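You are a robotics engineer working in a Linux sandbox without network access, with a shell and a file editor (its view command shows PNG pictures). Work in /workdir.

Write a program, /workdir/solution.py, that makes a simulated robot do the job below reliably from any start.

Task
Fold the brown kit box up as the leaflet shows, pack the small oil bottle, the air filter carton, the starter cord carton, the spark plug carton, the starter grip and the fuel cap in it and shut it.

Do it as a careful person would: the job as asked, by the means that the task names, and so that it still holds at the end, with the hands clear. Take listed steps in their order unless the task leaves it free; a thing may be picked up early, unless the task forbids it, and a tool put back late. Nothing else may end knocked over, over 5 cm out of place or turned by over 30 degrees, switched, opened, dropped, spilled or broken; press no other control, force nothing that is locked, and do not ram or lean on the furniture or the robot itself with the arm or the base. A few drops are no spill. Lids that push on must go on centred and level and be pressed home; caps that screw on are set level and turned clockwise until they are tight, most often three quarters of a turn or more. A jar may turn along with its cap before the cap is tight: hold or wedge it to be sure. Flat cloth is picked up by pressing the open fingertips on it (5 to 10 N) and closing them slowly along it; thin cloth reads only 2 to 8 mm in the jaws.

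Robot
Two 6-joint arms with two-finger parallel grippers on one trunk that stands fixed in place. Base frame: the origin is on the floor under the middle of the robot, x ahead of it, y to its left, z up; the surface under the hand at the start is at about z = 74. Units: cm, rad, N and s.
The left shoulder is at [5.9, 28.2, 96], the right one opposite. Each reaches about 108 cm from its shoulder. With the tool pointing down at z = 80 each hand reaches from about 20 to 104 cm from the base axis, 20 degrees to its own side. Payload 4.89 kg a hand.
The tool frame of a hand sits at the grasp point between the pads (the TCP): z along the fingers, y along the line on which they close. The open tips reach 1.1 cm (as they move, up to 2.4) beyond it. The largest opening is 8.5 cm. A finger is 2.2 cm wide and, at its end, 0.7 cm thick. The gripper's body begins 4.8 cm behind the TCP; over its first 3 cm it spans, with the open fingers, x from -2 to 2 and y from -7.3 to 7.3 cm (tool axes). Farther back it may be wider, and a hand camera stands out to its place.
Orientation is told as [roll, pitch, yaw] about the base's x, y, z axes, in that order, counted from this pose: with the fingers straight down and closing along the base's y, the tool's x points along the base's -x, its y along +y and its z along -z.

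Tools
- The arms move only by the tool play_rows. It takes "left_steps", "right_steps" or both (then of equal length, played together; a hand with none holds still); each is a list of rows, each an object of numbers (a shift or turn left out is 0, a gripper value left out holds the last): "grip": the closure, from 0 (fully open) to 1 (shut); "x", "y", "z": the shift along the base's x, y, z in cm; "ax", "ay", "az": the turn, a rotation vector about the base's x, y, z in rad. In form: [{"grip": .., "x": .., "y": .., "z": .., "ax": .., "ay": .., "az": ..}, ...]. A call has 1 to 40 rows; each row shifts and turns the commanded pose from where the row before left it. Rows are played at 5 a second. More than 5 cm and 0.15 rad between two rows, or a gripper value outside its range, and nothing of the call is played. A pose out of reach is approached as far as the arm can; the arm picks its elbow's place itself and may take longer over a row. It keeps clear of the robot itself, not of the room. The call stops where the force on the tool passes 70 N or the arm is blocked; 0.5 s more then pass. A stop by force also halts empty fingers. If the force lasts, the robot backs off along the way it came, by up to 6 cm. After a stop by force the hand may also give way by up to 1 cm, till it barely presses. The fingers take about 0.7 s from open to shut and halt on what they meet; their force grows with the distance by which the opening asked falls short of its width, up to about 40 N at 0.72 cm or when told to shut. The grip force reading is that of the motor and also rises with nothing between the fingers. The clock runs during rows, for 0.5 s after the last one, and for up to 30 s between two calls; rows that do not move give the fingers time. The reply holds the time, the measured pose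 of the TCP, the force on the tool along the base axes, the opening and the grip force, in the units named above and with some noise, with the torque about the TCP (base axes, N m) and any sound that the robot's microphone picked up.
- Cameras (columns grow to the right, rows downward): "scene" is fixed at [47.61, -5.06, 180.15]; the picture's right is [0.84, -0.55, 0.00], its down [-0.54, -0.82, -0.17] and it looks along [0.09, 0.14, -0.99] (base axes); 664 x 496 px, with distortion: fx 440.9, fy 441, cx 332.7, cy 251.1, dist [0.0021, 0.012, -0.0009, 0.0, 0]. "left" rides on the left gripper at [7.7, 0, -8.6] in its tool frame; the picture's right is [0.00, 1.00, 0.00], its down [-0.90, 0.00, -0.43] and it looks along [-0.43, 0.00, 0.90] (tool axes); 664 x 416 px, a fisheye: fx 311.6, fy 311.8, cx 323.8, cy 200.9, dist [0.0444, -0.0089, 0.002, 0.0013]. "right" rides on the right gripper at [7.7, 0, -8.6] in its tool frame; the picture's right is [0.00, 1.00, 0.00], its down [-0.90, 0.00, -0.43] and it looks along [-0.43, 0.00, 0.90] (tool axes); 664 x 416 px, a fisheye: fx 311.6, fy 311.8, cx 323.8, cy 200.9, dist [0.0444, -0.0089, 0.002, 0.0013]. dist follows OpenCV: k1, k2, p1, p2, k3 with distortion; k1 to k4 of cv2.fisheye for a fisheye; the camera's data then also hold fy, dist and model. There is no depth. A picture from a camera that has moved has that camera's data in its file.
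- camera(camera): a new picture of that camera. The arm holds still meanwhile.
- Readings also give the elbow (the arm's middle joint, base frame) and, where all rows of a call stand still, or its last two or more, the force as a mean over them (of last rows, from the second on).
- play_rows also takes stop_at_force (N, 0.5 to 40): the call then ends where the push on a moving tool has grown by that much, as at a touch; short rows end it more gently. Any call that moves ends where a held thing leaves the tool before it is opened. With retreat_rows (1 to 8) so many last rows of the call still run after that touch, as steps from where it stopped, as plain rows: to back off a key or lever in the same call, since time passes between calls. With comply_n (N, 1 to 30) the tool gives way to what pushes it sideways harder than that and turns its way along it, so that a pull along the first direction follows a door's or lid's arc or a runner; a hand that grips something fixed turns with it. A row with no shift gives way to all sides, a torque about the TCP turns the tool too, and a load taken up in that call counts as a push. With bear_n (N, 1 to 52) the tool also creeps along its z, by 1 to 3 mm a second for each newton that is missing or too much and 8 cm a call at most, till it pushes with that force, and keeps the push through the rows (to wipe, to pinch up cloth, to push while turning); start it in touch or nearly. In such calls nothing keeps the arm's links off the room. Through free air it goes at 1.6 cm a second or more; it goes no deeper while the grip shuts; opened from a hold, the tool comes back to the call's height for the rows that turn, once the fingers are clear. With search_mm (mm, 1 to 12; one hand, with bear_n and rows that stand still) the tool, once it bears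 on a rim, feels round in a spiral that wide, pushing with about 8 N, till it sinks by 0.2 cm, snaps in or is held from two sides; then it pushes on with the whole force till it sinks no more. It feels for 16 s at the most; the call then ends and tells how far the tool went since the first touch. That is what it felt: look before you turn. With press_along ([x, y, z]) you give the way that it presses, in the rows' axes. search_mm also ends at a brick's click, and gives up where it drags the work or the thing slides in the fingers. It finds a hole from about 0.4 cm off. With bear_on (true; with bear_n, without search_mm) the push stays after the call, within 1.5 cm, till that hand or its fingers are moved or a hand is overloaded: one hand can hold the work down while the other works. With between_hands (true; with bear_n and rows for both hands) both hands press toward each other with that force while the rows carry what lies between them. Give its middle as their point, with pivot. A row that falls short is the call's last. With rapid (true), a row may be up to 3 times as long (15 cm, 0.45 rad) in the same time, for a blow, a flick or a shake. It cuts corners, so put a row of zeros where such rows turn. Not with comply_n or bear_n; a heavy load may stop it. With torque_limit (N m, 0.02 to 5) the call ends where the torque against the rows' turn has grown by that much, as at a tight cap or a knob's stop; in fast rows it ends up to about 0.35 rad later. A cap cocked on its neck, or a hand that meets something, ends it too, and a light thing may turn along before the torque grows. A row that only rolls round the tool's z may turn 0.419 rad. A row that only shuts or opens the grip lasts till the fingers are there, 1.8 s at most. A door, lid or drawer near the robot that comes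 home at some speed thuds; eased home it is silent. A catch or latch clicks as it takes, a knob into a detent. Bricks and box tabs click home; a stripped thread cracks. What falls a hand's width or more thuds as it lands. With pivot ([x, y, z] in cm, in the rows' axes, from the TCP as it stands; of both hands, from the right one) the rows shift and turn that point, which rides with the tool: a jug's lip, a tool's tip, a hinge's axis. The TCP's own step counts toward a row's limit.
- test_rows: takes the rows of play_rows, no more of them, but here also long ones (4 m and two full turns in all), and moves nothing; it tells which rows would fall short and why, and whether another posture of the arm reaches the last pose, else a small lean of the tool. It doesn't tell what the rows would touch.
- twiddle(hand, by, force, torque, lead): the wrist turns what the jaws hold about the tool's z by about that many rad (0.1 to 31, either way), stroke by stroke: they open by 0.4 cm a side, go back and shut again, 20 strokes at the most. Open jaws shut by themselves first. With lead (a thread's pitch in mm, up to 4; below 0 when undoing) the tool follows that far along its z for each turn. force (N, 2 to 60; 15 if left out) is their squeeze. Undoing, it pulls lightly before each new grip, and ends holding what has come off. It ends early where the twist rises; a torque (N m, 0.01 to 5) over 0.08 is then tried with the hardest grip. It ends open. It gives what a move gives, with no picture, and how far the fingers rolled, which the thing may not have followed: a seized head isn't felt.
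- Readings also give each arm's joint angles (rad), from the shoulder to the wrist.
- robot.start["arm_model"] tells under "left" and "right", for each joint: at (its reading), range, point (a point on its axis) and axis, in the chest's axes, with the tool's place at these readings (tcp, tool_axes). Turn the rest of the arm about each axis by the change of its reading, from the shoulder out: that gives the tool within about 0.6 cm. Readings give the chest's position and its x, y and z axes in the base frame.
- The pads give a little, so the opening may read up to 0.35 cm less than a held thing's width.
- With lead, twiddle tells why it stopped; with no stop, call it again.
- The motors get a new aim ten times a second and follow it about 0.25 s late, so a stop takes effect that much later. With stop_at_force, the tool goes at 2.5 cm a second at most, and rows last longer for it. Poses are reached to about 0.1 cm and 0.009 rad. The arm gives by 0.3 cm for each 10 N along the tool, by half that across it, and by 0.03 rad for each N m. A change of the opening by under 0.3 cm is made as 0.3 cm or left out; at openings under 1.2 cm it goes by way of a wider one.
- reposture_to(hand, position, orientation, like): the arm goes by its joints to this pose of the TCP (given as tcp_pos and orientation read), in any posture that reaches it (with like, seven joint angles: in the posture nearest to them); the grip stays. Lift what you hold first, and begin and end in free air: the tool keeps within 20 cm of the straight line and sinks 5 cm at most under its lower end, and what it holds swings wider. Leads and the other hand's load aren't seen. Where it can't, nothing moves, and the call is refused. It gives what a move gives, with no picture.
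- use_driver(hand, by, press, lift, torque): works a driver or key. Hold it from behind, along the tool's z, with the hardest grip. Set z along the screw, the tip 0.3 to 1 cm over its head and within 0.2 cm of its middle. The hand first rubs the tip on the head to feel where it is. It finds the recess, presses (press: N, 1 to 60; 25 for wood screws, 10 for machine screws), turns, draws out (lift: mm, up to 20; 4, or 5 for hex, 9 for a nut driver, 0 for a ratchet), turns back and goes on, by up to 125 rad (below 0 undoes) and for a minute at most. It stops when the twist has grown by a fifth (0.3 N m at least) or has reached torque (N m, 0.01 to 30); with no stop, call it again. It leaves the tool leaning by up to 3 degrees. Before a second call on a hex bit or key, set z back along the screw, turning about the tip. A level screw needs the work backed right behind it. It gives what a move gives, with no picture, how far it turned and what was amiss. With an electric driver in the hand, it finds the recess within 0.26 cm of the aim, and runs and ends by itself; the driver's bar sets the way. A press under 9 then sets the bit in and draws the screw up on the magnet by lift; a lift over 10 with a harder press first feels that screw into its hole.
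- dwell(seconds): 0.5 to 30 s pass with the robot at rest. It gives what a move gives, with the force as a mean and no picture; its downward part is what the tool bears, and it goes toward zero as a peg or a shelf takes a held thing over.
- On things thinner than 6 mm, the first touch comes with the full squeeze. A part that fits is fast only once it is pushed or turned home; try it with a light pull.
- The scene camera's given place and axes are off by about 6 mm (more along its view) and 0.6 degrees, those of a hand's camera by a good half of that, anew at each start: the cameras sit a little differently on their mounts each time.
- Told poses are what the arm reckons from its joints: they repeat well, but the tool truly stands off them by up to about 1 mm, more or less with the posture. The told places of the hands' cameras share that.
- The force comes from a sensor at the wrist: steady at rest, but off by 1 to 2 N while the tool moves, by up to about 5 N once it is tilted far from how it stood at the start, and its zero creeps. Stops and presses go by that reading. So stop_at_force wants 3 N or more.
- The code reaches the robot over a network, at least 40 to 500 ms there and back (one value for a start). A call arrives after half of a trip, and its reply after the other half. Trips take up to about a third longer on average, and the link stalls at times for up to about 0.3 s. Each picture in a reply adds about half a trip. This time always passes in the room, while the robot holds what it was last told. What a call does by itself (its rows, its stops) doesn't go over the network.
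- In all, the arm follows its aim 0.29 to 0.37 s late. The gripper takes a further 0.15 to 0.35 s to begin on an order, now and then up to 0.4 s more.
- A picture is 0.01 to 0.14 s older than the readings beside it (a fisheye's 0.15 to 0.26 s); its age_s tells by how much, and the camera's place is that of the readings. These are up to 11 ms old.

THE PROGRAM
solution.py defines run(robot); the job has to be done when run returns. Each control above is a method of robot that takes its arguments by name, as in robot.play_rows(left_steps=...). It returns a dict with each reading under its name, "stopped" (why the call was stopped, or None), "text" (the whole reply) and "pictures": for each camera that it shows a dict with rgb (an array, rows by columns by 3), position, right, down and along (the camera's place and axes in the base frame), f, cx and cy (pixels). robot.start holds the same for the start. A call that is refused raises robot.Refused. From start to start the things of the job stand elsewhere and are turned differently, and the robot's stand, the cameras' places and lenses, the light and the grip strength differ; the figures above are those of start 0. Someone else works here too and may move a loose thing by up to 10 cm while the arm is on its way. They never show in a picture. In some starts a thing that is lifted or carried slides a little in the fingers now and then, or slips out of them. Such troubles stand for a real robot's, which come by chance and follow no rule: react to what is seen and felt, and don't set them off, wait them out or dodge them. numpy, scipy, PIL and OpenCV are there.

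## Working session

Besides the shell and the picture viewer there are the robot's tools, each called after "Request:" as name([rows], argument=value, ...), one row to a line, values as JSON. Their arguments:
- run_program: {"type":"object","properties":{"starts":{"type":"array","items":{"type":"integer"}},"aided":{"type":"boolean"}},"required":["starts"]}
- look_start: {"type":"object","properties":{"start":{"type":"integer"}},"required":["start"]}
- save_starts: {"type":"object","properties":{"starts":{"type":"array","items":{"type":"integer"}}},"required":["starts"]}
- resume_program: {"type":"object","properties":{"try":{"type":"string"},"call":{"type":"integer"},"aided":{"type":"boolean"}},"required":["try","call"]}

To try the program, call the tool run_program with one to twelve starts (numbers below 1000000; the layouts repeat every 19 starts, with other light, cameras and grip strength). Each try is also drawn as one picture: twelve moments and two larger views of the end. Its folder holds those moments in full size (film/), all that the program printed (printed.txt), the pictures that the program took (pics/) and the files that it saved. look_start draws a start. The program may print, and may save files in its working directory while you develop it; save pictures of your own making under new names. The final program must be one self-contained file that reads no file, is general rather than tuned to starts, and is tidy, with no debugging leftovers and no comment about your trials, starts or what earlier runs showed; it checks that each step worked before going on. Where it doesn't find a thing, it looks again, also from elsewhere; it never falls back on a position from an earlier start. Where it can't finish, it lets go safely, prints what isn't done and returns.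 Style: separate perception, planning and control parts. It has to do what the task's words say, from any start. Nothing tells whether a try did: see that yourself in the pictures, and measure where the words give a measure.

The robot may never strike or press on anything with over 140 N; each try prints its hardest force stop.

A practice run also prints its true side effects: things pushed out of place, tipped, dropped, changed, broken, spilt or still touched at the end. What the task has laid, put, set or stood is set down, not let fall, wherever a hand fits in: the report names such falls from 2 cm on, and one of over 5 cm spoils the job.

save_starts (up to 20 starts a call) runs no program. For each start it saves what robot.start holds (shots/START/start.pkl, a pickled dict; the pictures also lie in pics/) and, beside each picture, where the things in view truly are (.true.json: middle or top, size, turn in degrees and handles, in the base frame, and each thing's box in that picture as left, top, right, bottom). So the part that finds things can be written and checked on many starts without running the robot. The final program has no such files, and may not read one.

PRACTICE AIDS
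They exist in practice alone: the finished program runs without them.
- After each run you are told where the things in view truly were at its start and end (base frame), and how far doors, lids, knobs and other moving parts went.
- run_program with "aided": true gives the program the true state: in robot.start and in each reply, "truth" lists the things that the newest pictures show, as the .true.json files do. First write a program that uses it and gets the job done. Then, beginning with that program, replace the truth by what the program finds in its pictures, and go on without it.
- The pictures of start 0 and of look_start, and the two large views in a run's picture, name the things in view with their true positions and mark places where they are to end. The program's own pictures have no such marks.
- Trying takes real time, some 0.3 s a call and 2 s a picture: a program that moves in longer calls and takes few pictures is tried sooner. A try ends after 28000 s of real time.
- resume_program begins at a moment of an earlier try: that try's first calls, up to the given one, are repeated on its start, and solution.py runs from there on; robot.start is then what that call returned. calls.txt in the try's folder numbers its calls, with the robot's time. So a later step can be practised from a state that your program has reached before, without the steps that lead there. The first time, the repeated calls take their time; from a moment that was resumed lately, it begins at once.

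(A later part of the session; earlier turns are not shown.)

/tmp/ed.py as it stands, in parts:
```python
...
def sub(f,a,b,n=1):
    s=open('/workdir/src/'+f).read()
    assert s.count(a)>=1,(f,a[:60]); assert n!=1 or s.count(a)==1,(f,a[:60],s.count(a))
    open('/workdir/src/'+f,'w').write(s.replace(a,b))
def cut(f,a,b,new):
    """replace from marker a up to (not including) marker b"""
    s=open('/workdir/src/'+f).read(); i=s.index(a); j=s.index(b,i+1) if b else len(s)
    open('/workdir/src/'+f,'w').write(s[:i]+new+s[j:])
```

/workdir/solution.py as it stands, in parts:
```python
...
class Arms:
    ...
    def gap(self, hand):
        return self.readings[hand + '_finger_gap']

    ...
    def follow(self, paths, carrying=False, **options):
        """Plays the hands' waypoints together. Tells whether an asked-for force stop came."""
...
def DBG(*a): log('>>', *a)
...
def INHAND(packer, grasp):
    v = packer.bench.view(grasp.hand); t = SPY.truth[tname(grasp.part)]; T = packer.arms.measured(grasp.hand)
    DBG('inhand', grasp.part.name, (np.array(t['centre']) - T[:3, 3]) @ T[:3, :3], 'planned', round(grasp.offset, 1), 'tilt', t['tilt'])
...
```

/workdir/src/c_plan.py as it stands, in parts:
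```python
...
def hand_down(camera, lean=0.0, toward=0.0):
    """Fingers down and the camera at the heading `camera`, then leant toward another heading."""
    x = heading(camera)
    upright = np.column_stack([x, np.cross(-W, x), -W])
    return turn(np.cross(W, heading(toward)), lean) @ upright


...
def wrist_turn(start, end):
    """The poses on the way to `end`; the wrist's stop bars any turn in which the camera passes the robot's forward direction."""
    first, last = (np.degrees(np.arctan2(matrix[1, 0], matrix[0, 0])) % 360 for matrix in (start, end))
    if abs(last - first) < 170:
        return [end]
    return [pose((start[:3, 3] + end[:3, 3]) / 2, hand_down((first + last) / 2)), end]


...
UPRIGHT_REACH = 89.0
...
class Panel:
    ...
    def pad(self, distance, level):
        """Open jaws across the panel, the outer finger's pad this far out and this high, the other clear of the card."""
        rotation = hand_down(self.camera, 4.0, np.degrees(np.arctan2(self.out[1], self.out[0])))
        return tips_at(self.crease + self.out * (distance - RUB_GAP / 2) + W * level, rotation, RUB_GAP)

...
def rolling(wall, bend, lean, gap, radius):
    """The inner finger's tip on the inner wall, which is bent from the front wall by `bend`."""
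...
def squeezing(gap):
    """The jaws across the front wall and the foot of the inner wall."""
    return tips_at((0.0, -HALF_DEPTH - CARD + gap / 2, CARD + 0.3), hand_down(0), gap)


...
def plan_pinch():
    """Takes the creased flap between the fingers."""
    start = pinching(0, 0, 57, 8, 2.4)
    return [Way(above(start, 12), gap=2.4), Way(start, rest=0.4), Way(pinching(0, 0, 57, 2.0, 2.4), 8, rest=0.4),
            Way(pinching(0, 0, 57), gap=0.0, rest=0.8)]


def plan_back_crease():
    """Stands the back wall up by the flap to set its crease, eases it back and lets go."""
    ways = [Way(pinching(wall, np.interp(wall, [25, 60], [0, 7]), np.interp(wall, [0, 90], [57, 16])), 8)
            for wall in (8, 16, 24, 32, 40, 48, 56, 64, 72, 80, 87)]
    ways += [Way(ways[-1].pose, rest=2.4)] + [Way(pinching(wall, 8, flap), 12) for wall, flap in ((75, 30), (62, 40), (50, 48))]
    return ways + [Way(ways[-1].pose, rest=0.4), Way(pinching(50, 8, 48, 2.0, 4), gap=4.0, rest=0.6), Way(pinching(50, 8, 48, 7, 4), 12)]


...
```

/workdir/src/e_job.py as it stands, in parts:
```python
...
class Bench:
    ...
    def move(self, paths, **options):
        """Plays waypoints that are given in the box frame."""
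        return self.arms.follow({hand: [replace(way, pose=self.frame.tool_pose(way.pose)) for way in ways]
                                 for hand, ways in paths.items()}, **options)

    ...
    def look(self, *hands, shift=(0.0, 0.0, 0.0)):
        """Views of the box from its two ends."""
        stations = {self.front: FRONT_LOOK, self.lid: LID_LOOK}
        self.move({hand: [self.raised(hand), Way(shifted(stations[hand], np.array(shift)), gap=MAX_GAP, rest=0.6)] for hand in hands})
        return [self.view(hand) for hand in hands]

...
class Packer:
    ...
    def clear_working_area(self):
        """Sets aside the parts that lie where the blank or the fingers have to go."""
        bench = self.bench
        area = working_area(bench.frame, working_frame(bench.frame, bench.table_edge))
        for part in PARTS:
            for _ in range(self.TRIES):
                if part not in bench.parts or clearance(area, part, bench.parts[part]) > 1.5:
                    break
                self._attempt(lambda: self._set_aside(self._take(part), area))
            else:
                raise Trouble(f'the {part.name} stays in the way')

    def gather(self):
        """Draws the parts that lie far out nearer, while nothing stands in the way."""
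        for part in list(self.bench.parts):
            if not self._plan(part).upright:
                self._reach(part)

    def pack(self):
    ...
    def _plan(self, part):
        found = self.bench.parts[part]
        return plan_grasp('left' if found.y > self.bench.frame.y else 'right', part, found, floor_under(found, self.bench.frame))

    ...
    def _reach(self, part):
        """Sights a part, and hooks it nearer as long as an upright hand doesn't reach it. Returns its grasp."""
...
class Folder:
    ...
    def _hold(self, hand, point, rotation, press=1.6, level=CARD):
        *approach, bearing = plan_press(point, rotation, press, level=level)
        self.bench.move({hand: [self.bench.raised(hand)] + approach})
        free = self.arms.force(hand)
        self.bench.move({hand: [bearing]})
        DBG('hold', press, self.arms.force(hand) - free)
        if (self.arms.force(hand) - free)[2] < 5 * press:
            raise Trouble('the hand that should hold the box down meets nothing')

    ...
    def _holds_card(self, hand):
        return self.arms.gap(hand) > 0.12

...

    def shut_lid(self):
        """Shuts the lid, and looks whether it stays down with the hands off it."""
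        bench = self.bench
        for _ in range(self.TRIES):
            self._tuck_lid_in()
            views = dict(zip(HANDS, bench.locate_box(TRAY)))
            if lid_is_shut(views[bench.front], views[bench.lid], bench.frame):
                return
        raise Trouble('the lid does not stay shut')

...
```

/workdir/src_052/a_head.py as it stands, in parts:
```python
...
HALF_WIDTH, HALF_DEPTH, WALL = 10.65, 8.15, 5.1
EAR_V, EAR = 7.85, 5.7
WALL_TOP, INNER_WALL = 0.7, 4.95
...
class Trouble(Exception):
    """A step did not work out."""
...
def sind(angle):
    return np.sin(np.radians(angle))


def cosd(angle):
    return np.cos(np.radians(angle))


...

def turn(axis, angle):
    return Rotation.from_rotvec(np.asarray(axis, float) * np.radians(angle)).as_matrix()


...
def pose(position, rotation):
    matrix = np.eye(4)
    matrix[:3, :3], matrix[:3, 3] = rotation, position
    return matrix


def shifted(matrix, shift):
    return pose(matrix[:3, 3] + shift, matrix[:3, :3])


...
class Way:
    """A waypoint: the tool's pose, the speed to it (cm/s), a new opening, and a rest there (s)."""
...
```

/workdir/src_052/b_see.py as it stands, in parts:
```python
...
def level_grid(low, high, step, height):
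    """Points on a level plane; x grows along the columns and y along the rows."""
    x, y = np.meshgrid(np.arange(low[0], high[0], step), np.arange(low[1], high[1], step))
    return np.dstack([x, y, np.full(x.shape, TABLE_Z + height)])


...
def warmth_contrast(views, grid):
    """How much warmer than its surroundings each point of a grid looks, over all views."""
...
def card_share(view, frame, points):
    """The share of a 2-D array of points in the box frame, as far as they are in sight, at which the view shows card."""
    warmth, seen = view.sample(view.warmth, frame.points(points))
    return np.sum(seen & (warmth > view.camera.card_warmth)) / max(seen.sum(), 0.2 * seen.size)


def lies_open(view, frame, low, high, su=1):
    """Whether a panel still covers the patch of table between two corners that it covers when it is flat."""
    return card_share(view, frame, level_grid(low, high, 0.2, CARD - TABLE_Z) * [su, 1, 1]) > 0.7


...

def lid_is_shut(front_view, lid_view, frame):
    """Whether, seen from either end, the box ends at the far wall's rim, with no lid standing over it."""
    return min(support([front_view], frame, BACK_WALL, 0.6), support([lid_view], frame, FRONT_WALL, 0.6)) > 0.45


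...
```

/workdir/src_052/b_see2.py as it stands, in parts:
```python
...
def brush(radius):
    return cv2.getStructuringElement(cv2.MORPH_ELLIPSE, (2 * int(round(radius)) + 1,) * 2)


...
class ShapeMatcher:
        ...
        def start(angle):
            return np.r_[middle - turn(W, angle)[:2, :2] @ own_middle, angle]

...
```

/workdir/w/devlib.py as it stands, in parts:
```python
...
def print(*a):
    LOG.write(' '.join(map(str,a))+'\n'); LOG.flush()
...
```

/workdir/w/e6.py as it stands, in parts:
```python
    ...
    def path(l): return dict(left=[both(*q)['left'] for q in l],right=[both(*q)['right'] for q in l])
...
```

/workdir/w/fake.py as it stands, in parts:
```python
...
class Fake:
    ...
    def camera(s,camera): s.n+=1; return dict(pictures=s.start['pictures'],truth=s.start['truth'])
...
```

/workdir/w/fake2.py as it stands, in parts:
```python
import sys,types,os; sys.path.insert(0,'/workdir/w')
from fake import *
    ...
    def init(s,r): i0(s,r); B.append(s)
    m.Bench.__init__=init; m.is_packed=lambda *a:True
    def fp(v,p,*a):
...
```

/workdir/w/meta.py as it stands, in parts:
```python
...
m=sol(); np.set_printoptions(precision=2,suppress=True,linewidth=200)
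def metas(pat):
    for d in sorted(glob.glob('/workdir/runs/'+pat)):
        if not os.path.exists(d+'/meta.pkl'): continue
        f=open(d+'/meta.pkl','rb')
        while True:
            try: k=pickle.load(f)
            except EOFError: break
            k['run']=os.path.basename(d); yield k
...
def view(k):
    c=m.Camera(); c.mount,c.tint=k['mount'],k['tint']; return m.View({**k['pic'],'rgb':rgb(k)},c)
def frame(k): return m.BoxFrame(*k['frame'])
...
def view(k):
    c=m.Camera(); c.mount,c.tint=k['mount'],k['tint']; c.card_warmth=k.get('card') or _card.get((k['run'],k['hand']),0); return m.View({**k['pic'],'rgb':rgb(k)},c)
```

```bash
cd /workdir; python - <<'E'
import sys; sys.path.insert(0,'/workdir/w')
from ed import *
sub('e_job.py','''        """Draws the parts that lie far out nearer, while nothing stands in the way."""
        for part in list(self.bench.parts):
            if not self._plan(part).upright:
                self._reach(part)
''','''        """Draws the parts that lie far out nearer, while the box is still flat, and leaves none in the way."""
        for part in list(self.bench.parts):
            if not self._plan(part).upright:
                self._reach(part)
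        self.clear_working_area()
''')
E
cat > w/final.sh <<'E'
cd /workdir; cat src/a_head.py src/b_*.py src/c_plan.py src/d_control.py src/e_*.py | grep -v '^ *\(DBG\|INHAND\)(' > solution.py
python - <<'P'
import ast,collections
s=open('/workdir/solution.py').read(); t=ast.parse(s); used=collections.Counter(); defs=[]
for n in ast.walk(t):
    if isinstance(n,ast.Name):
        if isinstance(n.ctx,ast.Load): used[n.id]+=1
        else: defs.append(n.id)
    elif isinstance(n,ast.Attribute):
        if isinstance(n.ctx,ast.Load): used[n.attr]+=1
        else: defs.append(n.attr)
    elif isinstance(n,(ast.FunctionDef,ast.ClassDef)): defs.append(n.name)
    elif isinstance(n,ast.alias): defs.append((n.asname or n.name))
print('unused',sorted({d for d in defs if not used[d]}))
for f in ast.walk(t):
    if isinstance(f,ast.FunctionDef):
        L={n.id for n in ast.walk(f) if isinstance(n,ast.Name) and isinstance(n.ctx,ast.Load)}
        S={n.id for n in ast.walk(f) if isinstance(n,ast.Name) and isinstance(n.ctx,ast.Store)}|{a.arg for a in f.args.args}
        if S-L-{'_','self'}: print('local',f.name,S-L-{'_','self'})
print(len(s.splitlines()),'lines, widest',max(map(len,s.splitlines())), sum(len(l)>140 for l in s.splitlines()),'over 140')
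P
E
sh w/final.sh; sed -i 's/m.is_packed=lambda \*a:True/m.is_at_slot=m.is_inside=lambda *a:True/' w/fake2.py; python w/fake2.py 9 16 17 | cut -c1-200; awk 'length>140{print FILENAME": "FNR": "$0}' src/[a-e]_*.py
```

```text
unused ['EAR', '_', '__init__', 'run']
1695 lines, widest 155 10 over 140
9 calls 235 t 592 ['old_front1582/oll_front1604/_play1123:c3.4', 'old_front1582/oll_front1610/_play1123:c4.4', 'The box is folded, packed and shut.']
16 calls 237 t 593 ['old_front1582/oll_front1604/_play1123:c3.4', 'old_front1582/oll_front1610/_play1123:c4.4', 'The box is folded, packed and shut.']
17 calls 235 t 587 ['old_front1582/oll_front1604/_play1123:c3.4', 'old_front1582/oll_front1610/_play1123:c4.4', 'The box is folded, packed and shut.']
src/b_see.py: 144:     contrasts = [warmth_contrast(views, level_grid(np.subtract(low, reach), np.add(high, reach), step, outline.height)) for outline in outlines]
src/b_see.py: 203:         values = least_squares(misfit, np.concatenate([start] + [camera.mount for camera in cameras]), x_scale=np.r_[np.ones(start.size), spread],
src/b_see.py: 260:     faces = [np.dstack([su * (HALF_WIDTH + 0.1 + length * sind(angle)), sv * (EAR_V + length * cosd(angle)), height]) for angle in range(-10, 60, 5)]
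src/b_see2.py: 118:         return [self._settle(self.low + middle * self.step, own_middle) for middle, size in zip(middles[1:], sizes[1:]) if 0.45 < size < 2.6]
src/b_see2.py: 180:         return cv2.morphologyEx((around - cv2.GaussianBlur(blue, (0, 0), 0.3 / self.step) > 0.5).astype(np.uint8), cv2.MORPH_OPEN, brush(0.65 / self.step))
src/c_plan.py: 160:     return np.interp(np.linalg.norm(back) - UPRIGHT_REACH, [0, 8, 11, 14.5, 16.5], [0, 20, 30, 45, 58]), np.degrees(np.arctan2(back[1], back[0]))
src/c_plan.py: 274:             ways.append(Way(shifted(start, eased * (self.out * cosd(angle) + W * sind(angle)) - radius * self.out), 2.0 if angle < 45 else 3.5))
src/c_plan.py: 385:     ways += [Way(ways[-1].pose, rest=0.4), Way(rolling(90, 143, 0, 3.8, 5.2), 4, gap=3.8), Way(rolling(90, 156, 0, 2.9, 5.2), 3, gap=2.9, rest=0.6)]
src/e_job.py: 288:             self.arms.follow({hand: [Way(self.arms.aim[hand], gap=max(self.arms.gap(hand), part.width) + 1.0, rest=0.6), Way(grasp.hover, 10)]})
src/e_job.py: 300:         self.arms.follow({hand: [Way(shifted(target, W * 0.4), 2.5), Way(shifted(target, -W * 0.05), 1.0)]}, carrying=True, stop_at_force=4.0)
src/e_job.py: 428:             DBG('front', self.arms.clicks - clicks, round(support(views, bench.frame, FRONT_WALL, 0.4), 2), round(support(views, bench.frame, TRAY, 0.4), 2))
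```

```bash
cd /workdir/w; cat > g62.py <<'E'
from meta import *
R={}
for k in metas('05[123]_*'):
    if not k['frame']: continue
    f=frame(k)
    if k['hand']!=f.lid_hand or 'look' not in k['by'] or k['step'] not in('pack','crease_lid'): continue
    if k['step']=='crease_lid' and 'locate_box' not in k['by']: continue
    v=view(k); R.setdefault(k['step'],[]).append(m.card_share(v,f,m.level_grid((-7,26.5),(7,28),.2,m.CARD-m.TABLE_Z)))
for s,r in R.items(): print(s,len(r),np.percentile(r,[0,5,50,95,100]))
E
python g62.py; grep -h '== pack' ../runs/05[123]_*/log.txt | grep -o 'bw=[0-9]*' | sort | uniq -c
```

```text
crease_lid 35 [1. 1. 1. 1. 1.]
pack 196 [0. 0. 0. 0. 0.]
      4 bw=33
     10 bw=34
     19 bw=35
      1 bw=36
```

```bash
cd /workdir; python - <<'E'
import sys; sys.path.insert(0,'/workdir/w')
from ed import *
sub('a_head.py','EAR_V, EAR = 7.85, 5.7','EAR_V = 7.85')
sub('b_see.py','''def lid_is_shut(''','''def lid_is_flat(view, frame):
    return lies_open(view, frame, (-7.0, 26.5), (7.0, 28.0))


def lid_is_shut(''')
cut('e_job.py','''        for _ in range(self.TRIES):
            bench.move({hand: plan_pinch()})''','    def shut_lid','''        for _ in range(self.TRIES):
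            bench.move({hand: plan_pinch()})
            bench.move({hand: plan_back_crease() if self._holds_card(hand) else plan_pinch()[1::-1]})
            if not lid_is_flat(bench.look(hand)[0], bench.frame):
                bench.lid_raised = True
                return
            bench.move({hand: [Way(pose((0, 33, 24), hand_down(45)))]})
        raise Trouble('the lid does not stay raised')

''')
sub('b_see.py','''    contrasts = [warmth_contrast(views, level_grid(np.subtract(low, reach), np.add(high, reach), step, outline.height)) for outline in outlines]
''','''    corners = np.subtract(low, reach), np.add(high, reach)
    contrasts = [warmth_contrast(views, level_grid(*corners, step, outline.height)) for outline in outlines]
''')
sub('b_see.py','''        values = least_squares(misfit, np.concatenate([start] + [camera.mount for camera in cameras]), x_scale=np.r_[np.ones(start.size), spread],
                               loss='soft_l1' if span > 1 else 'cauchy', f_scale=max(1.0, 2 * span), max_nfev=25).x
''','''        values = least_squares(misfit, np.concatenate([start] + [camera.mount for camera in cameras]),
                               x_scale=np.r_[np.ones(start.size), spread], f_scale=max(1.0, 2 * span),
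                               loss='soft_l1' if span > 1 else 'cauchy', max_nfev=25).x
''')
sub('b_see.py','''sv * (EAR_V + length * cosd(angle)), height]) for angle in range(-10, 60, 5)]''','''sv * (EAR_V + length * cosd(angle)), height])
             for angle in range(-10, 60, 5)]''')
sub('b_see2.py','''own_middle) for middle, size in zip(middles[1:], sizes[1:]) if 0.45 < size < 2.6]''','''own_middle)
                for middle, size in zip(middles[1:], sizes[1:]) if 0.45 < size < 2.6]''')
sub('b_see2.py','''        return cv2.morphologyEx((around - cv2.GaussianBlur(blue, (0, 0), 0.3 / self.step) > 0.5).astype(np.uint8), cv2.MORPH_OPEN, brush(0.65 / self.step))
''','''        label = around - cv2.GaussianBlur(blue, (0, 0), 0.3 / self.step) > 0.5
        return cv2.morphologyEx(label.astype(np.uint8), cv2.MORPH_OPEN, brush(0.65 / self.step))
''')
sub('c_plan.py','''    return np.interp(np.linalg.norm(back) - UPRIGHT_REACH, [0, 8, 11, 14.5, 16.5], [0, 20, 30, 45, 58]), np.degrees(np.arctan2(back[1], back[0]))
''','''    return np.interp(np.linalg.norm(back) - UPRIGHT_REACH, [0, 8, 11, 14.5, 16.5], [0, 20, 30, 45, 58]), bearing(back)
''')
sub('a_head.py','''def turn(axis''','''def bearing(vector):
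    return np.degrees(np.arctan2(vector[1], vector[0]))


def turn(axis''')
sub('c_plan.py','np.degrees(np.arctan2(matrix[1, 0], matrix[0, 0])) % 360','bearing(matrix[:, 0]) % 360')
sub('c_plan.py','np.degrees(np.arctan2(self.out[1], self.out[0]))','bearing(self.out)')
sub('e_job.py','*approach, bearing = plan_press','*approach, pressed = plan_press')
sub('e_job.py','self.bench.move({hand: [bearing]})','self.bench.move({hand: [pressed]})')
sub('c_plan.py','''            ways.append(Way(shifted(start, eased * (self.out * cosd(angle) + W * sind(angle)) - radius * self.out), 2.0 if angle < 45 else 3.5))
''','''            shift = eased * (self.out * cosd(angle) + W * sind(angle)) - radius * self.out
            ways.append(Way(shifted(start, shift), 2.0 if angle < 45 else 3.5))
''')
sub('c_plan.py','''4, gap=3.8), Way(rolling(90, 156, 0, 2.9, 5.2), 3, gap=2.9, rest=0.6)]
    return ways + [Way(squeezing(3.5), 2, gap=3.5, rest=0.4)]''','''4, gap=3.8)]
    return ways + [Way(rolling(90, 156, 0, 2.9, 5.2), 3, gap=2.9, rest=0.6), Way(squeezing(3.5), 2, gap=3.5, rest=0.4)]''')
sub('e_job.py','''            self.arms.follow({hand: [Way(self.arms.aim[hand], gap=max(self.arms.gap(hand), part.width) + 1.0, rest=0.6), Way(grasp.hover, 10)]})
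''','''            wider = max(self.arms.gap(hand), part.width) + 1.0
            self.arms.follow({hand: [Way(self.arms.aim[hand], gap=wider, rest=0.6), Way(grasp.hover, 10)]})
''')
sub('e_job.py','''        self.arms.follow({hand: [Way(shifted(target, W * 0.4), 2.5), Way(shifted(target, -W * 0.05), 1.0)]}, carrying=True, stop_at_force=4.0)
''','''        descent = [Way(shifted(target, W * 0.4), 2.5), Way(shifted(target, -W * 0.05), 1.0)]
        self.arms.follow({hand: descent}, carrying=True, stop_at_force=4.0)
''')
E
sh w/final.sh; python w/fake2.py 9 16 0 | cut -c1-200; grep -n 'DBG\|INHAND\|open(\|truth\|start [0-9]' solution.py; cp solution.py final_v1.py
```

```text
unused ['_', '__init__', 'run']
1711 lines, widest 140 0 over 140
9 calls 237 t 596 ['old_front1598/oll_front1620/_play1137:c3.4', 'old_front1598/oll_front1626/_play1137:c4.4', 'The box is folded, packed and shut.']
16 calls 239 t 597 ['old_front1598/oll_front1620/_play1137:c3.4', 'old_front1598/oll_front1626/_play1137:c4.4', 'The box is folded, packed and shut.']
0 calls 239 t 598 ['old_front1598/oll_front1620/_play1137:c3.4', 'old_front1598/oll_front1626/_play1137:c4.4', 'The box is folded, packed and shut.']
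376:def lies_open(view, frame, low, high, su=1):
381:def side_is_open(view, frame, su):
382:    return lies_open(view, frame, (13.5, 0.0), (15.3, 7.0), su)
385:def wing_is_open(view, frame, su):
386:    return lies_open(view, frame, (12.3, 20.0), (14.1, 25.5), su)
389:def flap_is_open(view, frame):
390:    return lies_open(view, frame, (-7.0, 31.7), (7.0, 32.5))
394:    return lies_open(view, frame, (-7.0, 26.5), (7.0, 28.0))
402:def ear_is_open(view, frame, su, sv):
1551:            sides = [su for su in sides if is_open(view, su)]
1567:        self._fold_until_done('a side wall', bench.lid, fold, lambda view, su: side_is_open(view, bench.frame, su), shift=-4 * V)
1580:        def is_open(view, su):
1582:            return ear_is_open(view, bench.frame, su, sv)
1642:        self._fold_until_done('a wing', hand, fold_wing, lambda view, su: wing_is_open(view, bench.frame, su), shift=5 * V)
1644:        self._fold_until_done('the flap', hand, fold_flap, lambda view, _: flap_is_open(view, bench.frame), (1,), 5 * V)
```

Request:
run_program(starts=[100,101,102,103,104,105,106,107,108,109,110,111])

```text
start 100: the program ran to its end; ended at 588 s after 235 calls; force stops 0; side effects: none; picture: runs/055_start100/film.png
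truly, at the start (base frame, cm): brown kit box middle [54.6, 2.2, 74.1], turned 167.0 degrees; small oil bottle middle [42.4, -40.8, 75.0], turned -146.0 degrees; brown kit box inside top [54.6, 2.0, 74.3], turned 167.0 degrees; air filter carton middle [58.6, 30.6, 75.0], turned -59.0 degrees; starter cord carton middle [73.0, 26.2, 75.0], turned 52.0 degrees; spark plug carton middle [39.4, 35.7, 75.1], turned 80.0 degrees; starter grip middle [62.6, -35.5, 74.9], turned 147.0 degrees; fuel cap middle [71.4, -33.5, 75.0], turned 179.0 degrees; brown kit box inner wall middle [58.4, 18.2, 74.1], turned to -0.0 degrees (shut 90.0, open 0.0); brown kit box wall top middle [57.8, 15.4, 74.1], turned to -0.0 degrees (shut 90.0, open 0.0); brown kit box front wall middle [57.1, 12.6, 74.1], turned to -0.0 degrees (shut 90.0, open 0.0); brown kit box right front ear middle [44.3, 15.7, 74.1], turned to -0.0 degrees (shut 90.0, open 0.0); brown kit box left lid wing middle [61.6, -21.3, 74.1], turned to 0.0 degrees (shut 90.0, open 0.0); brown kit box left front ear middle [70.0, 9.6, 74.1], turned to -0.0 degrees (shut 90.0, open 0.0); brown kit box lid flap middle [47.6, -27.7, 74.1], turned to 0.0 degrees (shut 90.0, open 0.0); brown kit box right side middle [41.8, 5.2, 74.1], turned to 0.0 degrees (shut 90.0, open 0.0)
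truly, at the end (base frame, cm): brown kit box wall top middle [48.7, 10.4, 79.3], turned to 90.0 degrees (shut 90.0, open 0.0); brown kit box lid middle [48.6, 2.0, 79.2], turned to 91.2 degrees (shut 90.0, open 0.0); brown kit box lid flap middle [48.7, 9.7, 77.0], turned to 88.5 degrees (shut 90.0, open 0.0); brown kit box front wall middle [48.7, 10.7, 76.7], turned to 89.5 degrees (shut 90.0, open 0.0); brown kit box inner wall middle [48.7, 10.0, 76.7], turned to 89.6 degrees (shut 90.0, open 0.0); brown kit box back wall middle [48.5, -5.6, 76.7], turned to 89.5 degrees (shut 90.0, open 0.0); brown kit box right lid wing middle [38.5, 2.5, 77.2], turned to 94.0 degrees (shut 90.0, open 0.0); brown kit box left side middle [59.3, 2.4, 76.7], turned to 89.3 degrees (shut 90.0, open 0.0); brown kit box right side middle [37.9, 2.7, 76.7], turned to 89.3 degrees (shut 90.0, open 0.0); box leaflet middle [85.3, -2.9, 87.3], turned -90.0 degrees
truly, parts that move: brown kit box inner wall turns from 90 (shut) to 0 (open) degrees: -0 at the start, -0 to 109 on the way, 89.6 at the end; brown kit box wall top turns from 90 (shut) to 0 (open) degrees: -0 at the start, -0 to 97.5 on the way, 90 at the end; brown kit box front wall turns from 90 (shut) to 0 (open) degrees: -0 at the start, -0 to 90.5 on the way, 89.5 at the end; brown kit box right front ear turns from 90 (shut) to 0 (open) degrees: -0 at the start, -54.6 to 159 on the way, 89.6 at the end; brown kit box left lid wing turns from 90 (shut) to 0 (open) degrees: 0 at the start, 0 to 165 on the way, 95.3 at the end; brown kit box left front ear turns from 90 (shut) to 0 (open) degrees: -0 at the start, -56.7 to 158.1 on the way, 89.6 at the end; brown kit box lid flap turns from 90 (shut) to 0 (open) degrees: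 0 at the start, 0 to 119.8 on the way, 88.5 at the end; brown kit box right side turns from 90 (shut) to 0 (open) degrees: 0 at the start, 0 to 153.7 on the way, 89.3 at the end
The box is folded, packed and shut.

start 101: the program ran to its end; ended at 629 s after 240 calls; force stops 0; side effects: none; picture: runs/055_start101/film.png
truly, at the start (base frame, cm): brown kit box middle [59.8, -9.1, 74.1], turned -8.0 degrees; small oil bottle middle [52.9, -35.0, 75.0], turned -68.0 degrees; brown kit box inside top [59.9, -9.0, 74.3], turned -8.0 degrees; air filter carton middle [45.6, 30.6, 75.0], turned -67.0 degrees; starter cord carton middle [54.8, 41.4, 75.0], turned -17.0 degrees; spark plug carton middle [62.0, 31.6, 75.1], turned 65.0 degrees; starter grip middle [62.6, -43.1, 74.9], turned 172.0 degrees; fuel cap middle [77.9, -29.3, 75.0], turned -168.0 degrees; brown kit box lid flap middle [64.0, 21.3, 74.1], turned to 0.0 degrees (shut 90.0, open 0.0); brown kit box lid middle [62.6, 11.6, 74.1], turned to 0.0 degrees (shut 90.0, open 0.0); brown kit box left lid wing middle [50.6, 13.6, 74.1], turned to 0.0 degrees (shut 90.0, open 0.0); brown kit box wall top middle [58.0, -22.6, 74.1], turned to -0.0 degrees (shut 90.0, open 0.0); brown kit box right lid wing middle [74.7, 10.3, 74.1], turned to 0.0 degrees (shut 90.0, open 0.0); brown kit box inner wall middle [57.6, -25.4, 74.1], turned to -0.0 degrees (shut 90.0, open 0.0); brown kit box front wall middle [58.4, -19.8, 74.1], turned to -0.0 degrees (shut 90.0, open 0.0); brown kit box back wall middle [61.3, 1.5, 74.1], turned to -0.0 degrees (shut 90.0, open 0.0)
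truly, at the end (base frame, cm): brown kit box wall top middle [52.3, -15.8, 79.2], turned to 90.7 degrees (shut 90.0, open 0.0); brown kit box lid middle [52.6, -7.4, 79.1], turned to 91.5 degrees (shut 90.0, open 0.0); brown kit box lid flap middle [52.4, -15.0, 76.8], turned to 88.7 degrees (shut 90.0, open 0.0); brown kit box front wall middle [52.3, -16.1, 76.7], turned to 89.4 degrees (shut 90.0, open 0.0); brown kit box inner wall middle [52.3, -15.4, 76.7], turned to 88.5 degrees (shut 90.0, open 0.0); brown kit box back wall middle [52.9, 0.2, 76.7], turned to 89.7 degrees (shut 90.0, open 0.0); brown kit box left lid wing middle [42.6, -7.3, 77.1], turned to 94.1 degrees (shut 90.0, open 0.0); brown kit box left side middle [42.0, -7.6, 76.7], turned to 89.7 degrees (shut 90.0, open 0.0); brown kit box right side middle [63.3, -8.3, 76.7], turned to 89.3 degrees (shut 90.0, open 0.0)
truly, parts that move: brown kit box lid flap turns from 90 (shut) to 0 (open) degrees: 0 at the start, 0 to 120.1 on the way, 88.7 at the end; brown kit box lid turns from 90 (shut) to 0 (open) degrees: 0 at the start, -0.4 to 91.5 on the way, 91.5 at the end; brown kit box left lid wing turns from 90 (shut) to 0 (open) degrees: 0 at the start, 0 to 163.5 on the way, 94.1 at the end; brown kit box wall top turns from 90 (shut) to 0 (open) degrees: -0 at the start, -0 to 97.5 on the way, 90.7 at the end; brown kit box right lid wing turns from 90 (shut) to 0 (open) degrees: 0 at the start, 0 to 166.8 on the way, 96.3 at the end; brown kit box inner wall turns from 90 (shut) to 0 (open) degrees: -0 at the start, -0 to 109 on the way, 88.5 at the end; brown kit box front wall turns from 90 (shut) to 0 (open) degrees: -0 at the start, -0.1 to 90.5 on the way, 89.4 at the end; brown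 kit box back wall turns from 90 (shut) to 0 (open) degrees: -0 at the start, -0.1 to 90.5 on the way, 89.7 at the end
The box is folded, packed and shut.

start 102: the program ran to its end; ended at 669 s after 271 calls; force stops 0; side effects: none; picture: runs/055_start102/film.png
truly, at the start (base frame, cm): brown kit box middle [59.9, 16.8, 74.1], turned 160.0 degrees; small oil bottle middle [47.8, -20.8, 75.0], turned 26.0 degrees; brown kit box inside top [59.8, 16.7, 74.3], turned 160.0 degrees; air filter carton middle [45.1, 41.6, 75.0], turned 171.0 degrees; starter cord carton middle [64.2, 43.1, 75.0], turned 100.0 degrees; spark plug carton middle [63.1, 56.3, 75.1], turned 55.0 degrees; starter grip middle [50.8, -29.6, 74.9], turned 27.0 degrees; fuel cap middle [64.1, -21.2, 75.0], turned 122.0 degrees; brown kit box lid middle [52.8, -2.9, 74.1], turned to 0.0 degrees (shut 90.0, open 0.0); brown kit box lid flap middle [49.5, -12.0, 74.1], turned to 0.0 degrees (shut 90.0, open 0.0); brown kit box left lid wing middle [64.1, -7.3, 74.1], turned to 0.0 degrees (shut 90.0, open 0.0); brown kit box right front ear middle [51.0, 31.4, 74.1], turned to -0.0 degrees (shut 90.0, open 0.0); brown kit box back wall middle [56.2, 6.7, 74.1], turned to -0.0 degrees (shut 90.0, open 0.0); brown kit box left back ear middle [68.7, 2.3, 74.1], turned to 0.0 degrees (shut 90.0, open 0.0); brown kit box right lid wing middle [41.2, 0.9, 74.1], turned to 0.0 degrees (shut 90.0, open 0.0); brown kit box right side middle [47.4, 21.3, 74.1], turned to 0.0 degrees (shut 90.0, open 0.0)
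truly, at the end (base frame, cm): brown kit box wall top middle [52.1, 16.6, 79.3], turned to 90.3 degrees (shut 90.0, open 0.0); brown kit box lid middle [52.3, 8.0, 79.1], turned to 93.0 degrees (shut 90.0, open 0.0); brown kit box lid flap middle [52.1, 15.7, 76.9], turned to 86.7 degrees (shut 90.0, open 0.0); brown kit box front wall middle [52.1, 16.9, 76.7], turned to 89.4 degrees (shut 90.0, open 0.0); brown kit box inner wall middle [52.1, 16.2, 76.7], turned to 88.9 degrees (shut 90.0, open 0.0); brown kit box back wall middle [52.4, 0.5, 76.7], turned to 87.7 degrees (shut 90.0, open 0.0); brown kit box right lid wing middle [42.3, 8.1, 77.2], turned to 95.2 degrees (shut 90.0, open 0.0); brown kit box left side middle [63.0, 8.9, 76.7], turned to 89.4 degrees (shut 90.0, open 0.0); brown kit box right side middle [41.6, 8.5, 76.7], turned to 89.4 degrees (shut 90.0, open 0.0); box leaflet middle [90.9, 5.9, 87.3], turned -83.0 degrees
truly, parts that move: brown kit box lid turns from 90 (shut) to 0 (open) degrees: 0 at the start, -0.3 to 93 on the way, 93 at the end; brown kit box lid flap turns from 90 (shut) to 0 (open) degrees: 0 at the start, 0 to 120.3 on the way, 86.7 at the end; brown kit box left lid wing turns from 90 (shut) to 0 (open) degrees: 0 at the start, 0 to 164.8 on the way, 94.7 at the end; brown kit box right front ear turns from 90 (shut) to 0 (open) degrees: -0 at the start, -56.6 to 157.3 on the way, 89.6 at the end; brown kit box back wall turns from 90 (shut) to 0 (open) degrees: -0 at the start, -0.1 to 90.5 on the way, 87.7 at the end; brown kit box left back ear turns from 90 (shut) to 0 (open) degrees: 0 at the start, -42.2 to 158.9 on the way, 89.4 at the end; brown kit box right lid wing turns from 90 (shut) to 0 (open) degrees: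 0 at the start, 0 to 165.5 on the way, 95.2 at the end; brown kit box right side turns from 90 (shut) to 0 (open) degrees: 0 at the start, 0 to 154.3 on the way, 89.4 at the end
The box is folded, packed and shut.

start 103: the program ran to its end; ended at 723 s after 252 calls; force stops 0; side effects: none; picture: runs/055_start103/film.png
truly, at the start (base frame, cm): brown kit box middle [69.1, 8.6, 74.1], turned 175.0 degrees; small oil bottle middle [78.0, -36.3, 75.0], turned -96.0 degrees; brown kit box inside top [69.1, 8.4, 74.3], turned 175.0 degrees; air filter carton middle [82.7, 39.7, 75.0], turned 70.0 degrees; starter cord carton middle [55.5, 41.2, 75.0], turned 100.0 degrees; spark plug carton middle [59.0, 33.1, 75.1], turned -10.0 degrees; starter grip middle [84.4, -32.3, 74.9], turned -78.0 degrees; fuel cap middle [57.5, -28.2, 75.0], turned 150.0 degrees; brown kit box lid flap middle [66.5, -22.0, 74.1], turned to 0.0 degrees (shut 90.0, open 0.0); brown kit box right lid wing middle [55.2, -11.6, 74.1], turned to 0.0 degrees (shut 90.0, open 0.0); brown kit box lid middle [67.3, -12.3, 74.1], turned to 0.0 degrees (shut 90.0, open 0.0); brown kit box right front ear middle [56.8, 20.4, 74.1], turned to -0.0 degrees (shut 90.0, open 0.0); brown kit box right back ear middle [55.0, -1.0, 74.1], turned to 0.0 degrees (shut 90.0, open 0.0); brown kit box back wall middle [68.2, -2.1, 74.1], turned to -0.0 degrees (shut 90.0, open 0.0); brown kit box inner wall middle [70.4, 25.0, 74.1], turned to -0.0 degrees (shut 90.0, open 0.0); brown kit box left lid wing middle [79.4, -13.6, 74.1], turned to 0.0 degrees (shut 90.0, open 0.0)
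truly, at the end (base frame, cm): brown kit box middle [57.9, 7.9, 74.1], turned -179.0 degrees; brown kit box wall top middle [57.8, 15.8, 79.2], turned to 91.4 degrees (shut 90.0, open 0.0); brown kit box lid middle [57.9, 7.2, 79.2], turned to 92.7 degrees (shut 90.0, open 0.0); brown kit box lid flap middle [57.8, 14.9, 77.0], turned to 87.0 degrees (shut 90.0, open 0.0); brown kit box front wall middle [57.8, 16.1, 76.7], turned to 89.4 degrees (shut 90.0, open 0.0); brown kit box inner wall middle [57.8, 15.4, 76.7], turned to 87.8 degrees (shut 90.0, open 0.0); brown kit box back wall middle [58.0, -0.3, 76.7], turned to 87.6 degrees (shut 90.0, open 0.0); brown kit box right side middle [47.2, 7.8, 76.7], turned to 89.4 degrees (shut 90.0, open 0.0); brown kit box left side middle [68.5, 8.0, 76.7], turned to 89.4 degrees (shut 90.0, open 0.0)
truly, parts that move: brown kit box lid flap turns from 90 (shut) to 0 (open) degrees: 0 at the start, 0 to 123.6 on the way, 87 at the end; brown kit box right lid wing turns from 90 (shut) to 0 (open) degrees: 0 at the start, 0 to 164.5 on the way, 95.3 at the end; brown kit box lid turns from 90 (shut) to 0 (open) degrees: 0 at the start, -0.3 to 92.8 on the way, 92.7 at the end; brown kit box right front ear turns from 90 (shut) to 0 (open) degrees: -0 at the start, -47.5 to 158.3 on the way, 89.6 at the end; brown kit box right back ear turns from 90 (shut) to 0 (open) degrees: 0 at the start, -47.5 to 158.9 on the way, 89.4 at the end; brown kit box back wall turns from 90 (shut) to 0 (open) degrees: -0 at the start, -0.1 to 90.5 on the way, 87.6 at the end; brown kit box inner wall turns from 90 (shut) to 0 (open) degrees: -0 at the start, -0 to 109.2 on the way, 87.8 at the end; brown kit box left lid wing turns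 from 90 (shut) to 0 (open) degrees: 0 at the start, 0 to 164.2 on the way, 95.2 at the end
The box is folded, packed and shut.

start 104: the program ran to its end; ended at 678 s after 249 calls; force stops 0; side effects: none; picture: runs/055_start104/film.png
truly, at the start (base frame, cm): brown kit box middle [75.9, 3.4, 74.1], turned -169.0 degrees; small oil bottle middle [102.8, -32.1, 75.0], turned -74.0 degrees; brown kit box inside top [75.9, 3.2, 74.3], turned -169.0 degrees; air filter carton middle [67.9, 34.6, 75.0], turned -171.0 degrees; starter cord carton middle [94.5, 47.8, 75.0], turned 85.0 degrees; spark plug carton middle [79.7, 36.7, 75.1], turned 48.0 degrees; starter grip middle [63.6, -37.9, 74.9], turned 40.0 degrees; fuel cap middle [60.2, -19.4, 75.0], turned 80.0 degrees; brown kit box right lid wing middle [67.8, -19.7, 74.1], turned to 0.0 degrees (shut 90.0, open 0.0); brown kit box right back ear middle [64.9, -9.5, 74.1], turned to 0.0 degrees (shut 90.0, open 0.0); brown kit box right front ear middle [60.9, 11.5, 74.1], turned to -0.0 degrees (shut 90.0, open 0.0); brown kit box inner wall middle [72.9, 19.5, 74.1], turned to -0.0 degrees (shut 90.0, open 0.0); brown kit box wall top middle [73.4, 16.8, 74.1], turned to -0.0 degrees (shut 90.0, open 0.0); brown kit box front wall middle [73.9, 13.9, 74.1], turned to -0.0 degrees (shut 90.0, open 0.0); brown kit box right side middle [62.9, 1.0, 74.1], turned to 0.0 degrees (shut 90.0, open 0.0); brown kit box lid middle [79.7, -17.2, 74.1], turned to 0.0 degrees (shut 90.0, open 0.0)
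truly, at the end (base frame, cm): brown kit box middle [68.1, 3.5, 74.1], turned -180.0 degrees; brown kit box wall top middle [68.1, 11.4, 79.2], turned to 90.9 degrees (shut 90.0, open 0.0); brown kit box lid middle [68.1, 2.8, 79.3], turned to 92.1 degrees (shut 90.0, open 0.0); brown kit box lid flap middle [68.1, 10.6, 77.2], turned to 87.6 degrees (shut 90.0, open 0.0); brown kit box front wall middle [68.1, 11.7, 76.7], turned to 89.4 degrees (shut 90.0, open 0.0); brown kit box inner wall middle [68.1, 11.0, 76.7], turned to 88.3 degrees (shut 90.0, open 0.0); brown kit box left front ear middle [75.8, 11.4, 76.7], turned to 89.6 degrees (shut 90.0, open 0.0); brown kit box back wall middle [68.1, -4.7, 76.7], turned to 87.5 degrees (shut 90.0, open 0.0); brown kit box left side middle [78.8, 3.6, 76.7], turned to 89.4 degrees (shut 90.0, open 0.0); brown kit box right side middle [57.4, 3.5, 76.7], turned to 89.3 degrees (shut 90.0, open 0.0); box leaflet middle [106.2, 19.4, 87.3], turned -70.0 degrees
truly, parts that move: brown kit box right lid wing turns from 90 (shut) to 0 (open) degrees: 0 at the start, 0 to 163.6 on the way, 94.5 at the end; brown kit box right back ear turns from 90 (shut) to 0 (open) degrees: 0 at the start, -49 to 158.2 on the way, 89.4 at the end; brown kit box right front ear turns from 90 (shut) to 0 (open) degrees: -0 at the start, -49.1 to 157 on the way, 89.6 at the end; brown kit box inner wall turns from 90 (shut) to 0 (open) degrees: -0 at the start, -0 to 108.4 on the way, 88.3 at the end; brown kit box wall top turns from 90 (shut) to 0 (open) degrees: -0 at the start, -0.3 to 97.6 on the way, 90.9 at the end; brown kit box front wall turns from 90 (shut) to 0 (open) degrees: -0 at the start, -0.1 to 90.5 on the way, 89.4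 at the end; brown kit box right side turns from 90 (shut) to 0 (open) degrees: 0 at the start, 0 to 152.2 on the way, 89.3 at the end; brown kit box lid turns from 90 (shut) to 0 (open) degrees: 0 at the start, -0.3 to 92.1 on the way, 92.1 at the end
The box is folded, packed and shut.

start 105: the program ran to its end; ended at 700 s after 247 calls; force stops 0; side effects: none; picture: runs/055_start105/film.png
truly, at the start (base frame, cm): brown kit box middle [62.2, 14.7, 74.1], turned 153.0 degrees; small oil bottle middle [58.9, -26.6, 75.0], turned -137.0 degrees; brown kit box inside top [62.2, 14.6, 74.3], turned 153.0 degrees; air filter carton middle [57.0, 41.1, 75.0], turned -179.0 degrees; starter cord carton middle [60.6, 48.9, 75.0], turned 172.0 degrees; spark plug carton middle [78.2, 40.0, 75.1], turned 133.0 degrees; starter grip middle [74.5, -9.3, 74.9], turned 175.0 degrees; fuel cap middle [70.9, -41.7, 75.0], turned -156.0 degrees; brown kit box right front ear middle [55.3, 30.3, 74.1], turned to -0.0 degrees (shut 90.0, open 0.0); brown kit box left lid wing middle [63.6, -9.7, 74.1], turned to 0.0 degrees (shut 90.0, open 0.0); brown kit box wall top middle [68.4, 26.9, 74.1], turned to -0.0 degrees (shut 90.0, open 0.0); brown kit box front wall middle [67.1, 24.3, 74.1], turned to -0.0 degrees (shut 90.0, open 0.0); brown kit box inner wall middle [69.6, 29.5, 74.1], turned to -0.0 degrees (shut 90.0, open 0.0); brown kit box lid flap middle [48.5, -12.7, 74.1], turned to 0.0 degrees (shut 90.0, open 0.0); brown kit box right side middle [50.4, 20.7, 74.1], turned to 0.0 degrees (shut 90.0, open 0.0); brown kit box lid middle [52.9, -4.0, 74.1], turned to -0.0 degrees (shut 90.0, open 0.0)
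truly, at the end (base frame, cm): brown kit box middle [57.8, 7.6, 74.1], turned -179.0 degrees; brown kit box wall top middle [57.7, 15.4, 79.2], turned to 91.0 degrees (shut 90.0, open 0.0); brown kit box lid middle [57.8, 6.9, 79.2], turned to 92.7 degrees (shut 90.0, open 0.0); brown kit box lid flap middle [57.7, 14.6, 77.1], turned to 87.0 degrees (shut 90.0, open 0.0); brown kit box front wall middle [57.7, 15.8, 76.7], turned to 89.4 degrees (shut 90.0, open 0.0); brown kit box inner wall middle [57.7, 15.1, 76.7], turned to 88.2 degrees (shut 90.0, open 0.0); brown kit box back wall middle [57.9, -0.7, 76.7], turned to 87.5 degrees (shut 90.0, open 0.0); brown kit box right side middle [47.1, 7.4, 76.7], turned to 89.3 degrees (shut 90.0, open 0.0); brown kit box left side middle [68.5, 7.7, 76.7], turned to 89.3 degrees (shut 90.0, open 0.0); brown kit box right back ear middle [50.1, -0.4, 76.7], turned to 89.4 degrees (shut 90.0, open 0.0); box leaflet middle [95.4, -2.3, 87.3], turned -97.0 degrees
truly, parts that move: brown kit box right front ear turns from 90 (shut) to 0 (open) degrees: -0 at the start, -53 to 157.8 on the way, 89.6 at the end; brown kit box left lid wing turns from 90 (shut) to 0 (open) degrees: 0 at the start, 0 to 165.4 on the way, 95.2 at the end; brown kit box wall top turns from 90 (shut) to 0 (open) degrees: -0 at the start, -0.1 to 97.3 on the way, 91 at the end; brown kit box front wall turns from 90 (shut) to 0 (open) degrees: -0 at the start, -0.1 to 90.4 on the way, 89.4 at the end; brown kit box inner wall turns from 90 (shut) to 0 (open) degrees: -0 at the start, -0 to 109.4 on the way, 88.2 at the end; brown kit box lid flap turns from 90 (shut) to 0 (open) degrees: 0 at the start, 0 to 119.7 on the way, 87 at the end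; brown kit box right side turns from 90 (shut) to 0 (open) degrees: 0 at the start, 0 to 153.3 on the way, 89.3 at the end; brown kit box lid turns from 90 (shut) to 0 (open) degrees: -0 at the start, -0.3 to 92.7 on the way, 92.7 at the end
The box is folded, packed and shut.

start 106: the program ran to its end; ended at 719 s after 287 calls; force stops 0; side effects: none; picture: runs/055_start106/film.png
truly, at the start (base frame, cm): brown kit box middle [62.7, -1.5, 74.1], turned -162.0 degrees; small oil bottle middle [45.6, -18.7, 75.0], turned 130.0 degrees; brown kit box inside top [62.7, -1.6, 74.3], turned -162.0 degrees; air filter carton middle [59.0, 36.5, 75.0], turned 88.0 degrees; starter cord carton middle [75.5, 36.8, 75.0], turned -27.0 degrees; spark plug carton middle [55.1, 26.1, 75.1], turned -26.0 degrees; starter grip middle [46.4, -29.5, 74.9], turned 95.0 degrees; fuel cap middle [57.2, -43.9, 75.0], turned -56.0 degrees; brown kit box inner wall middle [57.5, 14.2, 74.1], turned to -0.0 degrees (shut 90.0, open 0.0); brown kit box wall top middle [58.4, 11.5, 74.1], turned to -0.0 degrees (shut 90.0, open 0.0); brown kit box front wall middle [59.3, 8.7, 74.1], turned to -0.0 degrees (shut 90.0, open 0.0); brown kit box right lid wing middle [57.8, -25.5, 74.1], turned to 0.0 degrees (shut 90.0, open 0.0); brown kit box right back ear middle [53.5, -15.7, 74.1], turned to 0.0 degrees (shut 90.0, open 0.0); brown kit box left front ear middle [71.8, 12.9, 74.1], turned to -0.0 degrees (shut 90.0, open 0.0); brown kit box lid middle [69.2, -21.3, 74.1], turned to 0.0 degrees (shut 90.0, open 0.0); brown kit box right front ear middle [46.8, 4.6, 74.1], turned to -0.0 degrees (shut 90.0, open 0.0)
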